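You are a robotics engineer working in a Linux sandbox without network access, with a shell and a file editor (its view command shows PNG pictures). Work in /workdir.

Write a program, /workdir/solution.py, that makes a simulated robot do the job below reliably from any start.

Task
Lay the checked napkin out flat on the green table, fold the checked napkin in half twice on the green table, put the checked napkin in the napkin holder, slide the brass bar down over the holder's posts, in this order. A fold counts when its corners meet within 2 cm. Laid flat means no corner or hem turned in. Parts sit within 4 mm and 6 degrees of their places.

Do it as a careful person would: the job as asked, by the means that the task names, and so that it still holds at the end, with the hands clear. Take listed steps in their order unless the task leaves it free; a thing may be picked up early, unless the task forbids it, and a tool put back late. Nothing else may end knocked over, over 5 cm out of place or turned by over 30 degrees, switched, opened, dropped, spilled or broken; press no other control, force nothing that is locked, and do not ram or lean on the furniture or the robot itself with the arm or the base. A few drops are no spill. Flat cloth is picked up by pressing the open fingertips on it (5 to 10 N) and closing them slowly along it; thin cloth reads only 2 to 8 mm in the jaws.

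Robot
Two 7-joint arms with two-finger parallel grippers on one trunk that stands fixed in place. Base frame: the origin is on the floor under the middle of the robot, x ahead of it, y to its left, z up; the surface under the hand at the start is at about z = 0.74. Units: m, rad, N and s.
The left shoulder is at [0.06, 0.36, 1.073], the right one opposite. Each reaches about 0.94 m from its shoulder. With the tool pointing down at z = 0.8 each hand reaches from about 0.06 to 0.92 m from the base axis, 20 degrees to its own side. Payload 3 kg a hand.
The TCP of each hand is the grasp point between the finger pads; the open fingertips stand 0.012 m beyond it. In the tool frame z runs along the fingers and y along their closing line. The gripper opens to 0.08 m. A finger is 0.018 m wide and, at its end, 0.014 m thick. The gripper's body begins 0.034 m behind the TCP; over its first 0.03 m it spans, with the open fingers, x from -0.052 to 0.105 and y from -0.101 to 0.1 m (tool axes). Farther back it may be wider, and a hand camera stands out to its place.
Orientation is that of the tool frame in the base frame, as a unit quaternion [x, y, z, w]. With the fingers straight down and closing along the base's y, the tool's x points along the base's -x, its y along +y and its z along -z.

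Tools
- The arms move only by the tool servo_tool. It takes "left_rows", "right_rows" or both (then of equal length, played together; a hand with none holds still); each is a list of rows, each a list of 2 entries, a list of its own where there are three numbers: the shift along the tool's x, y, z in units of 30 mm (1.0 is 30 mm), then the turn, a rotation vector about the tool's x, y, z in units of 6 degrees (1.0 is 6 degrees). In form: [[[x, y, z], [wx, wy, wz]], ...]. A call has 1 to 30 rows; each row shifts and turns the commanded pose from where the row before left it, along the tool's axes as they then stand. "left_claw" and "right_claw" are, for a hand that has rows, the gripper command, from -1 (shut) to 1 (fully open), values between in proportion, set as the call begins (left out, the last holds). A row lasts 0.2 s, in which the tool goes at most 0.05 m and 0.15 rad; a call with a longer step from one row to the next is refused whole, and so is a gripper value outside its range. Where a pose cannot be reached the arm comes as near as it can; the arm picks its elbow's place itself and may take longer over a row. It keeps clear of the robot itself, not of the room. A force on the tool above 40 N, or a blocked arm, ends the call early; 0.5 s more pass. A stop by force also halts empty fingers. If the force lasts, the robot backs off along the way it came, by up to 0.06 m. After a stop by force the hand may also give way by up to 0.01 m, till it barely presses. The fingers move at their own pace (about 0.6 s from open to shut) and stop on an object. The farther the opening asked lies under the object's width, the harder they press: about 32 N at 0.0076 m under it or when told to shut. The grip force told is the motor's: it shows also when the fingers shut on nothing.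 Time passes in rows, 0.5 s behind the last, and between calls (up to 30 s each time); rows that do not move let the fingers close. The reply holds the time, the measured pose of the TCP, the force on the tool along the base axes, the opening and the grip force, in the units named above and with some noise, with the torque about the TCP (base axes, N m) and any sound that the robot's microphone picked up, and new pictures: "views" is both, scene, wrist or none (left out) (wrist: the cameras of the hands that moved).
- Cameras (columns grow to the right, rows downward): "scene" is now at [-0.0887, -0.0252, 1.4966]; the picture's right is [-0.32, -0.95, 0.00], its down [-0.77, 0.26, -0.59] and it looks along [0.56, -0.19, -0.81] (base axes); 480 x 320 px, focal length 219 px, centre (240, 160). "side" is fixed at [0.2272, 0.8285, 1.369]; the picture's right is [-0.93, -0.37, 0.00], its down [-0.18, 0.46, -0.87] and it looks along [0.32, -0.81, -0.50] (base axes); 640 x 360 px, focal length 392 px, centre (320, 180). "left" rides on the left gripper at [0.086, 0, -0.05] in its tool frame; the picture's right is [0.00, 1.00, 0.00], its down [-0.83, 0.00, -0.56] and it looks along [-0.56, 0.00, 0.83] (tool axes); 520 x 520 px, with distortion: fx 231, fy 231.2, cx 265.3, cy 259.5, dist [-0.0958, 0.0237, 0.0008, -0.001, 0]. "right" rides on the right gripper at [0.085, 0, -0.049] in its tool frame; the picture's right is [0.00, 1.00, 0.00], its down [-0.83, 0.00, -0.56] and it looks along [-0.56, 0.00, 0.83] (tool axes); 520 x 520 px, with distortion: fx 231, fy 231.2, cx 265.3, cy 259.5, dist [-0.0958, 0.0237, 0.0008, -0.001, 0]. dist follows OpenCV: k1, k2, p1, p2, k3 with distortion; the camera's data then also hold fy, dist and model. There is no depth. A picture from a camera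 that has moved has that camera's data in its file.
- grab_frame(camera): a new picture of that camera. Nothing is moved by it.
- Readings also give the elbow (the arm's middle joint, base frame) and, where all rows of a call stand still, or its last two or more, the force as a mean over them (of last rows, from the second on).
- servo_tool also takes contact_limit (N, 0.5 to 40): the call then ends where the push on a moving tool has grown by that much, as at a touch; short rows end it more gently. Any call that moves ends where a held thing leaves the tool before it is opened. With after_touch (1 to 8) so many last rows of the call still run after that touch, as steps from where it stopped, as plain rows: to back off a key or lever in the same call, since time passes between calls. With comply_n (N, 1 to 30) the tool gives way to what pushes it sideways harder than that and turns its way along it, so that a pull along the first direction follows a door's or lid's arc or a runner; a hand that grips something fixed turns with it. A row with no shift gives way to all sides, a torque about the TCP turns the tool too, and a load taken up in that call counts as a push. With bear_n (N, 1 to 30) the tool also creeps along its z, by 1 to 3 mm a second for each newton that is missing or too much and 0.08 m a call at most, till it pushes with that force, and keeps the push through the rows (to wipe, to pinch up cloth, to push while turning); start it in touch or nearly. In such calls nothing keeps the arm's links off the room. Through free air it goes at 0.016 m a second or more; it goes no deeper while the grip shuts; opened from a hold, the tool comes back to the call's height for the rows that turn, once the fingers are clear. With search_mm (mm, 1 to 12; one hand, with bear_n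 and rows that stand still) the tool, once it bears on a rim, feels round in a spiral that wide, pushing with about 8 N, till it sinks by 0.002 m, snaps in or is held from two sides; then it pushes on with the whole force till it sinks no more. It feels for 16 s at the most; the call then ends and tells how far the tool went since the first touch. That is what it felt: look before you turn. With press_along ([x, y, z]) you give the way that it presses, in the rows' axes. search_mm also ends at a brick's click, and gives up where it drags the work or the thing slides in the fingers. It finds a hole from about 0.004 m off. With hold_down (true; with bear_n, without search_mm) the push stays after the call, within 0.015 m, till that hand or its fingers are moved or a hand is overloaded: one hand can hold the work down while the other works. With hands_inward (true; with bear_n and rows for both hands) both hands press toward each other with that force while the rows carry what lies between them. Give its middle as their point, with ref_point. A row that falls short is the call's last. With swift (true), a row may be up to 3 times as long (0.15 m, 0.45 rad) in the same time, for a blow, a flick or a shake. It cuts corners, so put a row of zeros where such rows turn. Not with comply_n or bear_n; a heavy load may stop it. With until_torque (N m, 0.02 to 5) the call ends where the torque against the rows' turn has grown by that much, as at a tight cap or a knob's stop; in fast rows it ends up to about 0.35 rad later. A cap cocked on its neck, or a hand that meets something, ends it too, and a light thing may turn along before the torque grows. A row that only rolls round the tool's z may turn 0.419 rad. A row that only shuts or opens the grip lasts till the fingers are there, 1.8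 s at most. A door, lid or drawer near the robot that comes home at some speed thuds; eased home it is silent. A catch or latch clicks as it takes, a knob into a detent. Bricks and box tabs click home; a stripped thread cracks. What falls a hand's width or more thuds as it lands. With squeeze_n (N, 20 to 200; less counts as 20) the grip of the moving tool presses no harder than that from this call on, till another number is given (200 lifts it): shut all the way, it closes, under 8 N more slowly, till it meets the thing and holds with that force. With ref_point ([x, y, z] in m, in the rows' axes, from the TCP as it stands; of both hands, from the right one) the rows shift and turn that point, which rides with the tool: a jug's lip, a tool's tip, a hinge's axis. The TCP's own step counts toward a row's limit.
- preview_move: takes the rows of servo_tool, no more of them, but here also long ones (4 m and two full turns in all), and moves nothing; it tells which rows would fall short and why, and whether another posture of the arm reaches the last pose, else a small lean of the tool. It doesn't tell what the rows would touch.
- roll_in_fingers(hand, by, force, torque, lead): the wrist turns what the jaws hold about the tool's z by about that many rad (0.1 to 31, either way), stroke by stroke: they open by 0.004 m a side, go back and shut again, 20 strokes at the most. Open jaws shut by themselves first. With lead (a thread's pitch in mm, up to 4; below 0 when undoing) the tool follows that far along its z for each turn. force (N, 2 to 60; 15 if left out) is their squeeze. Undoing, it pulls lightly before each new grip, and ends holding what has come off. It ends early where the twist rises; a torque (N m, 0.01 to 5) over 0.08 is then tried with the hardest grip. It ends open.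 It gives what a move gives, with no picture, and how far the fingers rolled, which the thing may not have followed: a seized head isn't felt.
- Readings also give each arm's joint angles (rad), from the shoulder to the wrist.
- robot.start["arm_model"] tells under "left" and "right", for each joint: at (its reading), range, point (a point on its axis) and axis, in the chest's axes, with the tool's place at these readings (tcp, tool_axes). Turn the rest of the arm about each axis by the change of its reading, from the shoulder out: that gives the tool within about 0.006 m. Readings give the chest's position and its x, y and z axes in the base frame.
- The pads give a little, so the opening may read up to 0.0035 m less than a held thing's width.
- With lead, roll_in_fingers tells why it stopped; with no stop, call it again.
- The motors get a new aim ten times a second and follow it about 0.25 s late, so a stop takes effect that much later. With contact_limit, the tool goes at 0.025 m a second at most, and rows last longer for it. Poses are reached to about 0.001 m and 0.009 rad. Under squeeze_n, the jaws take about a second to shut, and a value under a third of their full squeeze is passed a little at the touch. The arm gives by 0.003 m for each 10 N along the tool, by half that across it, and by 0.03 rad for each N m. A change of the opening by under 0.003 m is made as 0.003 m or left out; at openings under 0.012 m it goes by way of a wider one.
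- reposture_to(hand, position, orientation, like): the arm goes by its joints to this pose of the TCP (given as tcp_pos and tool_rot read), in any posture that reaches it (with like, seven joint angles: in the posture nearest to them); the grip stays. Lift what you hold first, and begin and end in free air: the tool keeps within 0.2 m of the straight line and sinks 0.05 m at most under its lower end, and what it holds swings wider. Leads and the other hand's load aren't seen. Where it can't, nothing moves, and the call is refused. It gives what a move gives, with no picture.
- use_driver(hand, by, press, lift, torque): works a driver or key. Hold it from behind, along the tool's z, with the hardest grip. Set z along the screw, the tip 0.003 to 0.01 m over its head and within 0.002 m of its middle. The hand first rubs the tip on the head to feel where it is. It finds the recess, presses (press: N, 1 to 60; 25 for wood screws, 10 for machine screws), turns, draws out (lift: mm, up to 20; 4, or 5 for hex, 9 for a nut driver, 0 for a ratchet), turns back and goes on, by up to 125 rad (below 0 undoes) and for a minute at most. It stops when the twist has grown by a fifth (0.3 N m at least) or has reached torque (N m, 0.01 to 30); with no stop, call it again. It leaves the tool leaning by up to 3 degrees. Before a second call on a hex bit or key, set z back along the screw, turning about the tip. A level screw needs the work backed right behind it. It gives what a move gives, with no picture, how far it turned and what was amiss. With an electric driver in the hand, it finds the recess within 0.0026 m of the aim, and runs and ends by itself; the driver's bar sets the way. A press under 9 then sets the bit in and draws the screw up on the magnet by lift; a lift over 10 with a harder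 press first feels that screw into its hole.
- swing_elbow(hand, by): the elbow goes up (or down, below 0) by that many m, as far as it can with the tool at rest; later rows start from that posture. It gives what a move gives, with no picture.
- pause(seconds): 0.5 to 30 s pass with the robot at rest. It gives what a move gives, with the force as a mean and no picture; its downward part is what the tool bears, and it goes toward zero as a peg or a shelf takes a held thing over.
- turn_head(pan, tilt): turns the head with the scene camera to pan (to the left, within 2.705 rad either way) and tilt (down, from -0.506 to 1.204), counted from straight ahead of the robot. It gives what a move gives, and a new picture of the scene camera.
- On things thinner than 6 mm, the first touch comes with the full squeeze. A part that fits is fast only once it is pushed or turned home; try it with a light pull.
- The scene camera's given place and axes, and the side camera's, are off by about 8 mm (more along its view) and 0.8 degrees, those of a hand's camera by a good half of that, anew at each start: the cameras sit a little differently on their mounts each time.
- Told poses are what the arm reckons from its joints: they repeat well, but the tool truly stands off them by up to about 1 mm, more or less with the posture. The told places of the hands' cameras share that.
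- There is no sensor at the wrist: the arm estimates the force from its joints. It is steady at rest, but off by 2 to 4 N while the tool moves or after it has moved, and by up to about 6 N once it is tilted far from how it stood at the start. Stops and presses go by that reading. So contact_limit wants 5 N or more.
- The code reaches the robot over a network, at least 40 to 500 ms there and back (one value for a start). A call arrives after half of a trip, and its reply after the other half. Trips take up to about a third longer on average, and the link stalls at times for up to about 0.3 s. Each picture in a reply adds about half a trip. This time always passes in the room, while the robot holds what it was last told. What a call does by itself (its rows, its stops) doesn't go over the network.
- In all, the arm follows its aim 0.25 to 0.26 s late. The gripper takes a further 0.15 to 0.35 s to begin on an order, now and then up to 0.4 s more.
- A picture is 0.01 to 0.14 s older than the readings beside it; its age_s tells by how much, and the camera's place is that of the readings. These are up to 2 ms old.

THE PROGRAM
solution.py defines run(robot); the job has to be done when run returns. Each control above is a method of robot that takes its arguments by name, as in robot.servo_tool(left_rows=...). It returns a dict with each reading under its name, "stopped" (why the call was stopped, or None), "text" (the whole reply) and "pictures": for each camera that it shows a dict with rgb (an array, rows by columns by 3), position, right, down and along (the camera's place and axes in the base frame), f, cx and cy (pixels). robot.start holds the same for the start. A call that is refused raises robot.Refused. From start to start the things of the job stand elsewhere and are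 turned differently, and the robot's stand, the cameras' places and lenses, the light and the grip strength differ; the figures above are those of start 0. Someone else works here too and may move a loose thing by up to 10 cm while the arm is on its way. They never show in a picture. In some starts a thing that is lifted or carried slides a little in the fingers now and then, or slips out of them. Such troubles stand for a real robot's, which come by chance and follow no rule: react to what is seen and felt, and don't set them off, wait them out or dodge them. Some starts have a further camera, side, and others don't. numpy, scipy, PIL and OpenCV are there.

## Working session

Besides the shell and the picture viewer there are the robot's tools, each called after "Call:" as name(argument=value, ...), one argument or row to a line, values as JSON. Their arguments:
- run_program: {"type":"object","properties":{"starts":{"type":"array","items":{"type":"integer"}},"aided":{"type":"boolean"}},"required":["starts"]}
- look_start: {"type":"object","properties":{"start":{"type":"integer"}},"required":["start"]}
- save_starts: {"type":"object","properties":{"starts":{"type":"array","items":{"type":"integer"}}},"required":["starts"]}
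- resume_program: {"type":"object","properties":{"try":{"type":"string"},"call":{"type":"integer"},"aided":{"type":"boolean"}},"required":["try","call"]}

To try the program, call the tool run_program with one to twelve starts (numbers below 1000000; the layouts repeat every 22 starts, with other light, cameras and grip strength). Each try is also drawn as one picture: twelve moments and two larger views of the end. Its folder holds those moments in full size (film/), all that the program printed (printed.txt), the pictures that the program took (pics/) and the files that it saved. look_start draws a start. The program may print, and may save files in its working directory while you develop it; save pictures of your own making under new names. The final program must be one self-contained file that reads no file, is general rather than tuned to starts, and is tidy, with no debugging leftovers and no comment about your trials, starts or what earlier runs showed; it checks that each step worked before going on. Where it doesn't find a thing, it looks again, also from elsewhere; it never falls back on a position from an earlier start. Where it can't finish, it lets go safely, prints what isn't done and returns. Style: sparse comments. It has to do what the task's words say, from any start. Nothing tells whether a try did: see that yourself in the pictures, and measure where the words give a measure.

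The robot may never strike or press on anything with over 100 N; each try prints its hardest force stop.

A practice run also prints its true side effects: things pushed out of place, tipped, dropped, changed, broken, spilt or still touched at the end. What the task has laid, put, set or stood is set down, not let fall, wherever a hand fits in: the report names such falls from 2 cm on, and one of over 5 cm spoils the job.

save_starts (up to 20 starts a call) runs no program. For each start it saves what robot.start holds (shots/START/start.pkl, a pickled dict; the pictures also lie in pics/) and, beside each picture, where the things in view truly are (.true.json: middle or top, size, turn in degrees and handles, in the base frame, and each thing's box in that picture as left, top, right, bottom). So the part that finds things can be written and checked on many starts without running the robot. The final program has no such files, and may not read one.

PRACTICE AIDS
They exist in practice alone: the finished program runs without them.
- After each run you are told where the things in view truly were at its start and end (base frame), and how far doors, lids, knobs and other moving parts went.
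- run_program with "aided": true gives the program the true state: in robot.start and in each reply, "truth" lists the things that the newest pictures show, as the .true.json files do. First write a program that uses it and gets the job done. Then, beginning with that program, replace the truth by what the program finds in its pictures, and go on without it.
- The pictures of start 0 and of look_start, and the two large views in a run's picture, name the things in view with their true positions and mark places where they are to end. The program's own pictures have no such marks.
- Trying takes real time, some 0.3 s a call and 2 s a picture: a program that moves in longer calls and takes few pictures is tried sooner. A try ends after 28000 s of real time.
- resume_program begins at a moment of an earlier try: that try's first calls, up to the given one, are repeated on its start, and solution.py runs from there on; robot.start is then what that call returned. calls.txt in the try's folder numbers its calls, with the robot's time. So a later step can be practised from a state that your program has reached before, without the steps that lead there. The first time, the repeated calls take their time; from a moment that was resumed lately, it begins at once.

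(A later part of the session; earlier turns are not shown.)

View /workdir/v/a.png

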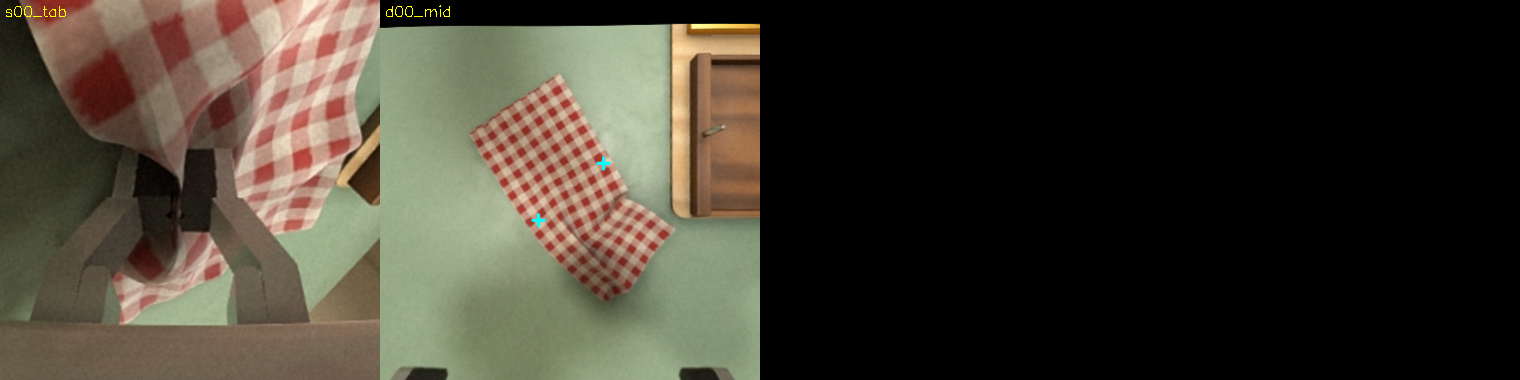

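```bash
cd /workdir/src; wc -l *.py; cat base.py hands.py
```

```text
  168 base.py
  317 cloth.py
    5 guard.py
   31 hands.py
  228 job.py
  127 parts.py
  120 shape.py
  150 station.py
  113 vis.py
    3 x1.py
   77 x2.py
   20 xgrip.py
   52 xlib.py
   45 xpinch.py
 1456 total
import itertools

import cv2
import numpy as np
from scipy import ndimage, optimize
from scipy.spatial.transform import Rotation as Rot

TABLE = 0.74
HANDS = ("left", "right")
SHOULDER = {"left": np.array([0.06, 0.36]), "right": np.array([0.06, -0.36])}
SHOULDER_HEIGHT = 1.073
WRIST_MIDDLE = {"left": -45.0, "right": 45.0}
DOWN = Rot.from_quat([0, 1, 0, 0])
UP = np.array([0, 0, 1.0])


def unit(v):
    return np.asarray(v, float) / max(np.linalg.norm(v), 1e-9)


def norm(v):
    return float(np.linalg.norm(v))


def heading(v):
    return float(np.degrees(np.arctan2(v[1], v[0])))


def towards(degrees):
    return np.array([np.cos(np.radians(degrees)), np.sin(np.radians(degrees))])


def wrap(degrees, period=360):
    return (degrees + period / 2) % period - period / 2


def left_of(v):
    return np.array([-v[1], v[0]])


def cross(a, b):
    return a[..., 0] * b[..., 1] - a[..., 1] * b[..., 0]


def xyz(xy, z):
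    return np.array([xy[0], xy[1], z], float)


def tool(yaw=0.0, lean=(0, 0)):
    """Fingers down and turned by yaw, then their tips leant along the level vector lean (degrees)."""
    return Rot.from_rotvec([lean[1], -lean[0], 0], degrees=True) * Rot.from_euler("z", yaw, degrees=True) * DOWN


def yaw_lean(rot):
    z = rot.apply(UP)
    lean = unit(z[:2]) * np.degrees(np.arccos(np.clip(-z[2], -1, 1)))
    upright = Rot.from_rotvec([-lean[1], lean[0], 0], degrees=True) * rot
    return heading(-upright.apply([1, 0, 0])), lean


def wrist_yaw(hand, xy, yaw):
    """The value of yaw, modulo 360, that lies within the last joint's travel at this place."""
    middle = heading(xy[:2] - SHOULDER[hand]) + WRIST_MIDDLE[hand]
    return middle + wrap(yaw - middle)


class Bot:
    def __init__(self, robot):
        self.robot = robot
        self.s = dict(robot.start)
        self.mount = {hand: np.zeros(6) for hand in HANDS}

    def call(self, name, **args):
        reply = getattr(self.robot, name)(**args)
        self.s.update(reply)
        return reply

    def pos(self, hand):
        return np.array(self.s[hand + "_tcp_pos"], float)

    def rot(self, hand):
        return Rot.from_quat(self.s[hand + "_tool_rot"])

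    def tips(self, hand):
        return self.pos(hand) + self.rot(hand).apply(0.012 * UP)

    def roll(self, hand):
        return self.rot(hand).apply([0, 1, 0])[2]

    def gap(self, hand):
        return self.s[hand + "_finger_gap"]

    def force(self, hand):
        return np.array(self.s[hand + "_contact_force"], float)

    def rows(self, hand, poses, scale=1):
        p, r = self.pos(hand), self.rot(hand)
        rows = []
        for q, s in poses:
            shift, turn = r.inv().apply(q - p), (r.inv() * s).as_rotvec()
            shift *= min(1, 0.0495 * scale / max(norm(shift), 1e-9))
            turn *= min(1, 0.148 * scale / max(norm(turn), 1e-9))
            rows.append([(shift / 0.03).tolist(), (turn / np.radians(6)).tolist()])
            p, r = p + r.apply(shift), r * Rot.from_rotvec(turn)
        return rows

    def paths(self, goals, step, turn):
        """Poses, equally many for each hand, through its list of (position, rotation), where None keeps what was."""
        legs = {}
        for hand, way in goals.items():
            p, r = self.pos(hand), self.rot(hand)
            legs[hand] = []
            for q, s in way if isinstance(way, list) else [way]:
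                q, s = p if q is None else np.array(q, float), r if s is None else s
                (yaw0, lean0), (yaw1, lean1) = yaw_lean(r), yaw_lean(s)
                spin = wrist_yaw(hand, q, yaw1) - wrist_yaw(hand, p, yaw0)
                legs[hand].append((np.r_[p, yaw0, lean0], np.r_[q - p, spin, lean1 - lean0]))
                p, r = q, s
        paths = {hand: [] for hand in goals}
        for leg in zip(*legs.values()):
            n = int(np.ceil(max(max(norm(d[:3]) / step, norm(d[3:]) / turn, 1) for _, d in leg)))
            for hand, (a, d) in zip(goals, leg):
                paths[hand] += [(v[:3], tool(v[3], v[4:])) for v in a + np.outer(np.arange(1, n + 1) / n, d)]
        return paths

    def move(self, goals, step=0.045, turn=8.0, **args):
        """Tells whether all hands arrived."""
        paths = self.paths(goals, step, turn)
        for i in range(0, max(map(len, paths.values())), 30):
            reply = self.call("servo_tool", **{h + "_rows": self.rows(h, p[i:i + 30]) for h, p in paths.items()}, **args)
            if reply["stopped"] or any(norm(self.pos(h) - p[i:i + 30][-1][0]) > 0.015 for h, p in paths.items()):
                return False
        return True

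    def can(self, goals):
        """Tells, without moving, whether all hands would arrive."""
        rows = {hand + "_rows": self.rows(hand, path[:30], 20) for hand, path in self.paths(goals, 0.15, 30).items()}
        try:
            reply = self.robot.preview_move(**rows)
        except self.robot.Refused:
            return False
        if "fall short" in reply["text"]: log('   PREVIEW', reply["text"][:130])  #dev
        return "fall short" not in reply["text"]

    def reposture(self, hand, p, rot):
        """Goes to this pose by the joints, with the elbow up."""
        out, sense = heading(p[:2] - SHOULDER[hand]), 1 if hand == "right" else -1
        like = np.radians([sense * out, 0, 0, 115, 0, 65, sense * (out - wrist_yaw(hand, p, yaw_lean(rot)[0]))])
        try:
            self.call("reposture_to", hand=hand, position=list(p), orientation=rot.as_quat().tolist(), like=like.tolist())
        except self.robot.Refused:
            return False
        return True

    def shift(self, hands, *shifts, **args):
        """Moves the hands alike through these shifts from where they are."""
        return self.move({hand: [(self.pos(hand) + shift, None) for shift in shifts] for hand in hands}, **args)

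    def jaws(self, hands, opening):
        return self.call("servo_tool", **{hand + "_rows": [[[0, 0, 0], [0, 0, 0]]] for hand in hands}, **claws(hands, opening))

    def view(self, hand):
        pic = self.call("grab_frame", camera=hand)["pictures"][hand]
        return View(pic, self.pos(hand), self.rot(hand), self.gap(hand)).adjust(self.mount[hand])


def claws(hands, opening):
    return {hand + "_claw": float(np.clip(opening / 0.04 - 1, -1, 1)) for hand in hands}


def comfortable(hand, p, yaw):
    """The yaw nearest to this one that leaves the last joint some room at p."""
    middle = heading(p[:2] - SHOULDER[hand]) + WRIST_MIDDLE[hand]
    return middle + float(np.clip(wrap(yaw - middle), -138, 138))


def either_way(hand, p, closing):
    """Of the two yaws that close the jaws along this heading, the one that is easier on the wrist."""
    middle = heading(p[:2] - SHOULDER[hand]) + WRIST_MIDDLE[hand]
    return middle + wrap(closing - 90 - middle, 180)


def stance(hand, p, yaw, partner=None):
    """The rotation at p with this yaw. The wrist leans away from a partner hand, and as far as the arm's span asks."""
    wanted = 0 if partner is None else 17 * np.sign((partner[:2] - p[:2]) @ towards(yaw))
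    degrees = np.array(sorted(range(-50, 51), key=abs))
    leans = np.r_[np.outer(wanted + degrees[:55], towards(yaw)), np.outer(degrees, unit(p[:2] - SHOULDER[hand]))]
    angles = np.radians(np.linalg.norm(leans, axis=1))
    fingers = np.c_[np.radians(leans) * np.sinc(angles / np.pi)[:, None], -np.cos(angles)]
    shoulder = xyz(SHOULDER[hand], SHOULDER_HEIGHT) - p
    spans = np.hypot(np.linalg.norm(np.cross(fingers, shoulder), axis=1) - 0.088, fingers @ shoulder + 0.207)
    possible = (spans > 0.245) & (spans < 0.686)
    return tool(yaw, leans[possible.argmax() if possible.any() else -1])


def tip_at(xy, z, rot):
    """The TCP's place when the middle of the fingertips' lowest edge is at this place."""
    along, side = rot.apply(UP), rot.apply([1, 0, 0])
    return xyz(xy, z) - 0.012 * along + UP * 0.009 * abs(side[2])
```

```bash
cd /workdir/src; cat cloth.py
```

```text
class Cloth(Station):
    """The ways to handle cloth. Grips give, for each hand, the fingertips' place and the rotation."""

    def __init__(self, robot):
        super().__init__(robot)
        self.missed = []

    def grip(self, hand, xy, yaw, partner=None):
        """The grip at this place, or None if the hand can't set both fingertips down there."""
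        rot = stance(hand, xyz(xy, self.surface(xy) + 0.012), yaw, partner)
        if xy[0] < self.front + 0.02 or abs(rot.apply([0, 1, 0])[2]) > 0.03 or norm(yaw_lean(rot)[1]) > 28:
            return None
        return (np.array(xy), rot) if self.is_clear([(tip_at(xy, self.surface(xy), rot), rot)]) else None

    def single_grip(self, xy, closing):
        yaw = either_way("right", xy, closing)
        return self.grip("right", xy, yaw) or self.grip("right", xy, comfortable("right", xy, yaw + 180))

    def double_grip(self, ends, shape=None):
        """Grips at both ends that close across the line between them, with the cameras facing apart where they can.
        Given the outline, they may turn and shift a little to get a hold."""
        chord, slack = heading(ends[1] - ends[0]), (0, 15, -15, 30, -30) if shape else (0,)
        if not -135 < chord < -20 or norm(ends[1] - SHOULDER["right"]) < 0.39:
            return None
        grips = {}
        for hand, end, other, yaws in zip(HANDS, ends, ends[::-1], ((chord, chord - 180), (chord + 180, chord))):
            for yaw in (comfortable(hand, end, yaw + off) for off in slack for yaw in yaws):
                if not grips.get(hand) and abs(wrap(yaw - chord, 180)) < max(slack) + 5 and self.grip(hand, end, yaw, other):
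                    grips[hand] = self.grip(hand, shape.bite(end, yaw + 90) if shape else end, yaw, other)
            if not grips.get(hand):
                return None
        return grips if not shape or norm(grips["left"][0] - grips["right"][0]) > 0.16 else None

    def over(self, grips, *heights):
        return {hand: [(tip_at(xy, self.surface(xy) + z, rot), rot) for z in heights] for hand, (xy, rot) in grips.items()}

    def approach(self, grips):
        return self.arcs({hand: way[0] for hand, way in self.over(grips, 0.06).items()})

    def reachable(self, grips):
        return bool(grips) and self.fits({hand: self.approach(grips)[hand] + way for hand, way in self.over(grips, 0.004).items()})

    def touch(self, grips, opening, forces):
        arrived = self.bot.move(self.approach(grips), **claws(grips, opening))
        if arrived:
            self.bot.move(self.over(grips, 0.02, 0.011), step=0.03)
            self.press(grips, forces)
        return arrived

    def press(self, grips, forces):
        """Sets the fingertips on the cloth, each hand with its force, and rolls the hand until both fingers bear alike."""
        bot, forces = self.bot, dict(zip(grips, forces))
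        bot.move(self.over(grips, 0.0075))
        unloaded = {hand: bot.roll(hand) for hand in grips}
        bot.move({hand: (bot.pos(hand) - (0.005 + 0.00025 * forces[hand]) * UP, None) for hand in grips}, step=0.003)
        for i in range(7):
            errors = {hand: (forces[hand] - bot.force(hand)[2], bot.roll(hand) - unloaded[hand]) for hand in grips}
            if all(abs(lack) < 1 + 0.1 * forces[hand] and abs(roll) < 0.0012 for hand, (lack, roll) in errors.items()):
                break
            unloaded = {hand: bot.roll(hand) for hand in grips}
            bot.move({hand: (bot.pos(hand) - np.clip(0.00025 * lack, -0.004, 0.004) * UP, bot.rot(hand) * Rot.from_rotvec([-roll, 0, 0]))
                      for hand, (lack, roll) in errors.items()}, step=0.002)
        st(bot, 'touch%d %s' % (i, np.array([1000 * bot.roll(hand) for hand in grips]).round(0)))  #dev

    def holds(self, hands, least=0.0008):
        return all(self.bot.gap(hand) > least for hand in hands)

    def pinch(self, grips, gaps=(BITE,), forces=(12, 12), anchor=(0, 0), least=0.0008, lift=1):
        """Gathers cloth between the fingertips, closing through these gaps, and lifts it a little.
        With an anchor, a level direction, the finger on that side stays put while the other one comes to it."""
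        bot, anchor = self.bot, xyz(anchor, 0)
        if not self.touch(grips, gaps[0], forces):
            self.missed += [xy for xy, _ in grips.values()]
            return False
        for wider, gap in zip(gaps, [*gaps[1:], 0]):
            shifts = np.outer((0.3, 0.7, 1, 1) if anchor.any() else [0], anchor) * (wider - max(gap, 0.004)) / 2
            if not bot.shift(grips, *shifts, **claws(grips, gap)):
                bot.move({hand: (bot.pos(hand) - 0.00025 * (force - bot.force(hand)[2]) * UP, None) for hand, force in zip(grips, forces)})
            DEV['each'](bot, gap)  #dev
        for _ in range(3):
            if any(bot.gap(hand) > 0.008 for hand in grips):
                bot.jaws(grips, 0)
        st(bot, 'shut')  #dev
        held = self.holds(grips, least)
        bot.shift(grips, held * lift * (0.03 * UP + 0.02 * anchor), step=0.01)
        st(bot, 'lift')  #dev
        if held and self.holds(grips):
            self.missed = []
            return True
        log('MISS')  #dev
        self.missed += [xy for hand, (xy, _) in grips.items() if not self.holds([hand], least)]
        bot.move(self.over(grips, 0.006), step=0.01)
        self.let_go(grips, gaps[0])
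        return False

    def let_go(self, hands, opening=0.07, away=(0, 0)):
        self.bot.jaws(hands, opening)
        self.bot.shift(hands, xyz(away, 0) * 0.015 + 0.01 * UP, xyz(away, 0) * 0.03 + 0.05 * UP, step=0.02)

    def stroke(self, grip, goal, force, turn=0, opening=0.08):
        """Presses the right fingertips on the cloth and slides it over the table, until they are at the goal."""
        bot = self.bot
        if self.touch({"right": grip}, opening, [force]):
            goal = bot.pos("right") + xyz(goal - grip[0], 0), level(turn) * grip[1]
            bot.move({"right": goal}, step=0.009, turn=4, **({"bear_n": force} if turn else {}))
            st(bot, 'stroked')  #dev
            bot.shift(["right"], 0.05 * UP, step=0.025)

    def chord(self):
        return (self.bot.tips("right") - self.bot.tips("left"))[:2]

    def abreast(self, stations):
        """Ways for both hands through stations: the left fingertips' place and height, and the heading to the right ones."""
        ways = {hand: [] for hand in HANDS}
        for left, z, across in stations:
            ends = left, left + norm(self.chord()) * towards(across)
            for hand, xy, other in zip(HANDS, ends, ends[::-1]):
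                yaw = yaw_lean(self.bot.rot(hand))[0] + across - heading(self.chord())
                rot = stance(hand, xyz(xy, TABLE + z + 0.012), comfortable(hand, xy, yaw), other)
                ways[hand].append((tip_at(xy, TABLE + z, rot), rot))
        return ways

    def carry(self, stations, step):
        return self.bot.move(self.abreast(stations), step=step)

    def lay(self, ways, step):
        """Goes down these ways; after a stop it still goes on to their ends, so that nothing is let go from high up."""
        if not self.bot.move(ways, step=step):
            self.bot.move({hand: way[-1] for hand, way in ways.items()}, step=step)
        st(self.bot, 'laid')  #dev

    def first_fitting(self, plans):
        """The first of these lists of stations that both hands can go through."""
        return next((stations for stations in plans if self.fits(self.abreast(stations))), plans[-1])


class Flattening(Cloth):
    """Opens the napkin step by step: by one tip while no hem shows, then by the ends of a hem."""

    def __init__(self, robot):
        super().__init__(robot)
        self.moves_left = 80
        self.moves_left = DEV['moves']  #dev
        self.released, self.trailing = [], np.zeros(2)

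    def doubt(self, xy):
        return sum(norm(xy - other) < 0.015 for other in self.missed)

    def corners(self, shape):
        """Near left, near right, far right and far left."""
        return shape.corners(-U - W)

    def trail(self, shape, tips):
        """Lifts the napkin by one tip and lays it down trailing, with its lowest corner on the track."""
        bot, options = self.bot, []
        middle = [dict(at=shape.centre - 0.045 * towards(a), inward=towards(a), score=-1) for a in (0, 45, 90, 135)]
        for tip in tips + middle:
            closing = heading(tip["inward"])
            grip = self.single_grip(shape.bite(tip["at"] + 0.045 * tip["inward"], closing), closing)
            if grip:
                cramped = max(0.43 - norm(grip[0] - SHOULDER["right"]), 0)
                worth = tip["score"] + 3 * norm(tip["at"] - shape.centre) - 0.5 * self.doubt(grip[0]) - 5 * cramped
                options.append((worth - 0.7 * tip.get("held", 0), grip, tip["score"]))
        if not options:
            raise Failed("the napkin lies out of reach")
        _, grip, score = max(options, key=lambda option: option[0])
        draw(shape, tips, 'trail', [grip[0]])  #dev
        if not self.pinch({"right": grip}):
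            return
        way, tail = towards(-68), self.track(0.19, 0.015)
        stations = [xyz(tail + s * way, TABLE + z) for s, z in ((-0.12, 0.47), (0.01, 0.37), (0.26, 0.09), (0.35, 0.03), (0.39, 0.017))]
        poses = [(p, stance("right", p, 25)) for p in stations]
        bot.move({"right": [(bot.pos("right") + 0.2 * UP, None), poses[0]]})
        self.lay({"right": poses[1:]}, 0.035)
        self.released, self.trailing = [(bot.pos("right")[:2], score)], np.zeros(2)
        self.let_go(["right"], away=way)
        self.napkin = tail + 0.2 * way

    def pairs(self, shape, tips, diagonals):
        """Ways to hold the napkin in two hands, the most promising first."""
        offers = []
        for a, b, odds in shape.hems(tips):
            along = unit(b["at"] - a["at"])
            odds -= (1.5 if shape.share > 0.6 else 0.5) * (left_of(along) @ self.trailing)
            offers.append((a, b, odds, [(0.024, inset) for inset in (0.04, 0.055, 0.07)]))
        for a, b in itertools.combinations(tips if diagonals else [], 2):
            if norm(b["at"] - a["at"]) > 0.32:
                offers.append((a, b, 2 * (a["score"] + b["score"]) + 10 * min(norm(b["at"] - a["at"]), 0.4) - 7.5, [(0.04, 0)]))
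        pairs = []
        for a, b, odds, insets in sorted(offers, key=lambda offer: -offer[2])[:8]:
            along = unit(b["at"] - a["at"])
            for short, inset in insets[:1 if shape.share < 0.55 else 3]:
                ends = [(tip["at"] + short * sense * along + inset * left_of(along), tip["score"]) for tip, sense in ((a, 1), (b, -1))]
                ends, scores = zip(*sorted(ends, key=lambda end: end[0] @ towards(-75)))
                grips = self.double_grip(ends, shape)
                if grips:
                    odds -= 1.5 * sum(self.doubt(xy) for xy, _ in grips.values())
                    break
            pairs.append(dict(odds=odds, ends=ends, scores=scores, grips=grips, hem=inset > 0, body=np.sign((ends[1] - ends[0]) @ along)))
        return sorted(pairs, key=lambda pair: -pair["odds"] - 1.2 * bool(pair["grips"]))

    def raise_taut(self, height, most):
        """Lifts what both hands hold and draws the right hand away until it is taut."""
        bot, left, clear = self.bot, self.bot.tips("left")[:2], self.track(0.2, 0)
        self.carry([(left + 0.3 * (clear - left), 0.4 * height, heading(self.chord())), (clear, height, ACROSS)], 0.045)
        out = xyz(unit(self.chord()), 0)
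        if most > norm(self.chord()) and self.holds(HANDS):
            if not bot.shift(["right"], out * (most - norm(self.chord())), step=0.01, contact_limit=6):
                bot.shift(["right"], -0.01 * out)
        log('   span %.3f' % norm(self.chord()))  #dev

    def spread(self, pair, opened, body):
        """Hangs the napkin between both hands and lays it down, trailing toward the far end (body 1) or the near end (-1)."""
        if not self.pinch(pair["grips"]):
            return False
        height = 0.3 if opened else 0.35
        self.raise_taut(height, 0.32 if opened else 0.41)
        way = ((0, height), (0.025, height - 0.035), (height - 0.08, 0.075), (height, 0.04), (0.41, 0.025), (0.44, 0.008))
        stations = self.first_fitting([[(self.track(scale * (0.44 - s if body > 0 else s), across), z, ACROSS) for s, z in way]
                                       for scale in (1, 0.95, 0.88, 0.8) for across in (0.024, 0.045)])
        log('   stations', stations[0][0], stations[-1][0])  #dev
        self.carry(stations[:1], 0.035)
        self.lay(self.abreast(stations[1:]), 0.025)
        self.released = [(self.bot.pos(hand)[:2], score) for hand, score in zip(HANDS, pair["scores"])]
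        self.let_go(HANDS, away=-body * U)
        self.trailing = body * U
        self.napkin = stations[-1][0] + 0.14 * (W + body * U)
        return True

    def draw_out(self, shape):
        """Draws the napkin by its trailing hem, which pulls the slack out that the grips have left."""
        corners = self.corners(shape)
        a, b = corners[2:] if self.trailing @ U > 0 else corners[:2]
        inward = left_of(unit(b - a))
        xy = shape.inside((a + b) / 2, inward, 0.016)
        grip = self.single_grip(xy, heading(b - a))
        draw(shape, [], 'drag', [xy])  #dev
        if grip:
            self.stroke(grip, xy - 0.13 * inward, 5)
            self.napkin, self.released = shape.centre - 0.1 * inward, []

    def fetch(self, shape, pair):
        """Draws the napkin over the table by one end of the pair, until both hands can reach the pair."""
        for distance, i, turn in itertools.product(np.arange(0.04, 0.3, 0.03), (0, 1), (0, -20, 20, -40, 40, -60, 60, -80, 80)):
            xy, other = pair["ends"][i], pair["ends"][1 - i]
            out, axle = heading(xy - shape.centre), xy + 1.33 * (shape.centre - xy)
            goal = xy + distance * towards(out + turn)
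            swing = wrap(heading(goal - axle) - out)
            follower = goal + norm(other - xy) * towards(heading(other - xy) + swing)
            if not (-0.01 < (goal - self.near) @ W < 0.04 and 0.05 < (goal - self.near) @ U < 0.36
                    and -115 < heading(follower - goal) < -35 and self.double_grip([goal, follower])):
                continue
            closing = heading(other - xy) + 90
            grip = self.single_grip(shape.bite(xy, closing), closing)
            if not grip or self.doubt(grip[0]):
                continue
            draw(shape, [], 'fetch%.1f' % pair['odds'], [*pair['ends'], goal])  #dev
            if self.pinch({"right": grip}):
                rot = tool(comfortable("right", goal, yaw_lean(grip[1])[0] + swing))
                self.lay(self.over({"right": (goal, rot)}, 0.015, 0.006), 0.02)
                self.released, self.trailing = [(goal, pair["scores"][i])], np.zeros(2)
                self.let_go(["right"], away=unit(goal - axle))
                self.napkin = shape.centre + goal - xy
            return True
        return False

    def is_flat(self, shape, tips):
        corners = self.corners(shape)
        sides = np.linalg.norm(corners - np.roll(corners, 1, 0), axis=1)
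        diagonals = np.linalg.norm(corners[:2] - corners[2:], axis=1)
        if shape.share > 0.9: log('flat?', sides, diagonals, '%.3f' % shape.share, np.array([min(tips, key=lambda t: norm(t['at'] - c))['blunt'] for c in corners]) * 1000, np.array([shape.halfway(*(shape.inside(p + 0.03 * left_of(unit(b - a)), unit(q - p), 0) for p, q in ((a, b), (b, a))))[1] for a, b in zip(corners, np.roll(corners, -1, 0))]))  #dev
        return sides.min() > SIDE - 0.016 and diagonals.min() > 1.414 * SIDE - 0.022 and shape.share > 0.965

    def flatten(self, usable):
        """Goes on until the napkin lies flat and usable gives something for its outline, which is then returned."""
        stale, best, slack = 0, 0, False
        while True:
            shape = self.survey()
            tips = shape.tips()
            log('SURVEY', self.moves_left, 'share %.3f' % shape.share, 'stale', stale)  #dev
            result = self.is_flat(shape, tips) and usable(shape)
            if result:
                draw(shape, tips, 'FLAT')  #dev
                return result
            if not self.moves_left or time.time() - T0 > DEV['real']: draw(shape, tips, 'end'); self.moves_left = 0  #dev
            if not self.moves_left:
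                raise Failed("the napkin did not come to lie flat")
            self.moves_left -= 1
            if slack and shape.share > 0.65:
                self.draw_out(shape)
                slack = False
                continue
            for xy, score in self.released if tips else ():
                tip = min(tips, key=lambda tip: norm(tip["at"] - xy) - 0.3 * norm(tip["at"] - shape.centre))
                tip.update(score=max(tip["score"], 0.8 * score), held=True)
            if shape.share > best + 0.08:
                stale, best = min(stale, 1), shape.share
            opened, slack = shape.share > 0.55, False
            least = (-3.5 if stale < 9 else 9) if opened else (-3, -2.5, -1.5, 0, 9)[min(stale, 4)]
            for pair in self.pairs(shape, tips, diagonals=not stale and shape.share < 0.62)[:5]:
                log('pair %.1f' % pair['odds'], pair['hem'], pair['body'], *pair['ends'], bool(pair['grips']))  #dev
                if pair["odds"] < least:
                    continue
                if self.reachable(pair["grips"]):
                    flip = -1 if shape.share > 0.8 and stale % 3 == 0 and stale else 1
                    draw(shape, tips, ('diag' if not pair['hem'] else 'flip' if flip < 0 else 'near' if pair['body'] > 0 else 'far') + '%.1f' % pair['odds'], [g[0] for g in pair['grips'].values()])  #dev
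                    opened &= pair["hem"]
                    slack = self.spread(pair, opened, flip * pair["body"] if opened else -1)
                elif pair["odds"] < -1 or not self.fetch(shape, pair):
                    continue
                stale += 1
                break
            else:
                self.trail(shape, tips)
                stale, best = 0, 0
```

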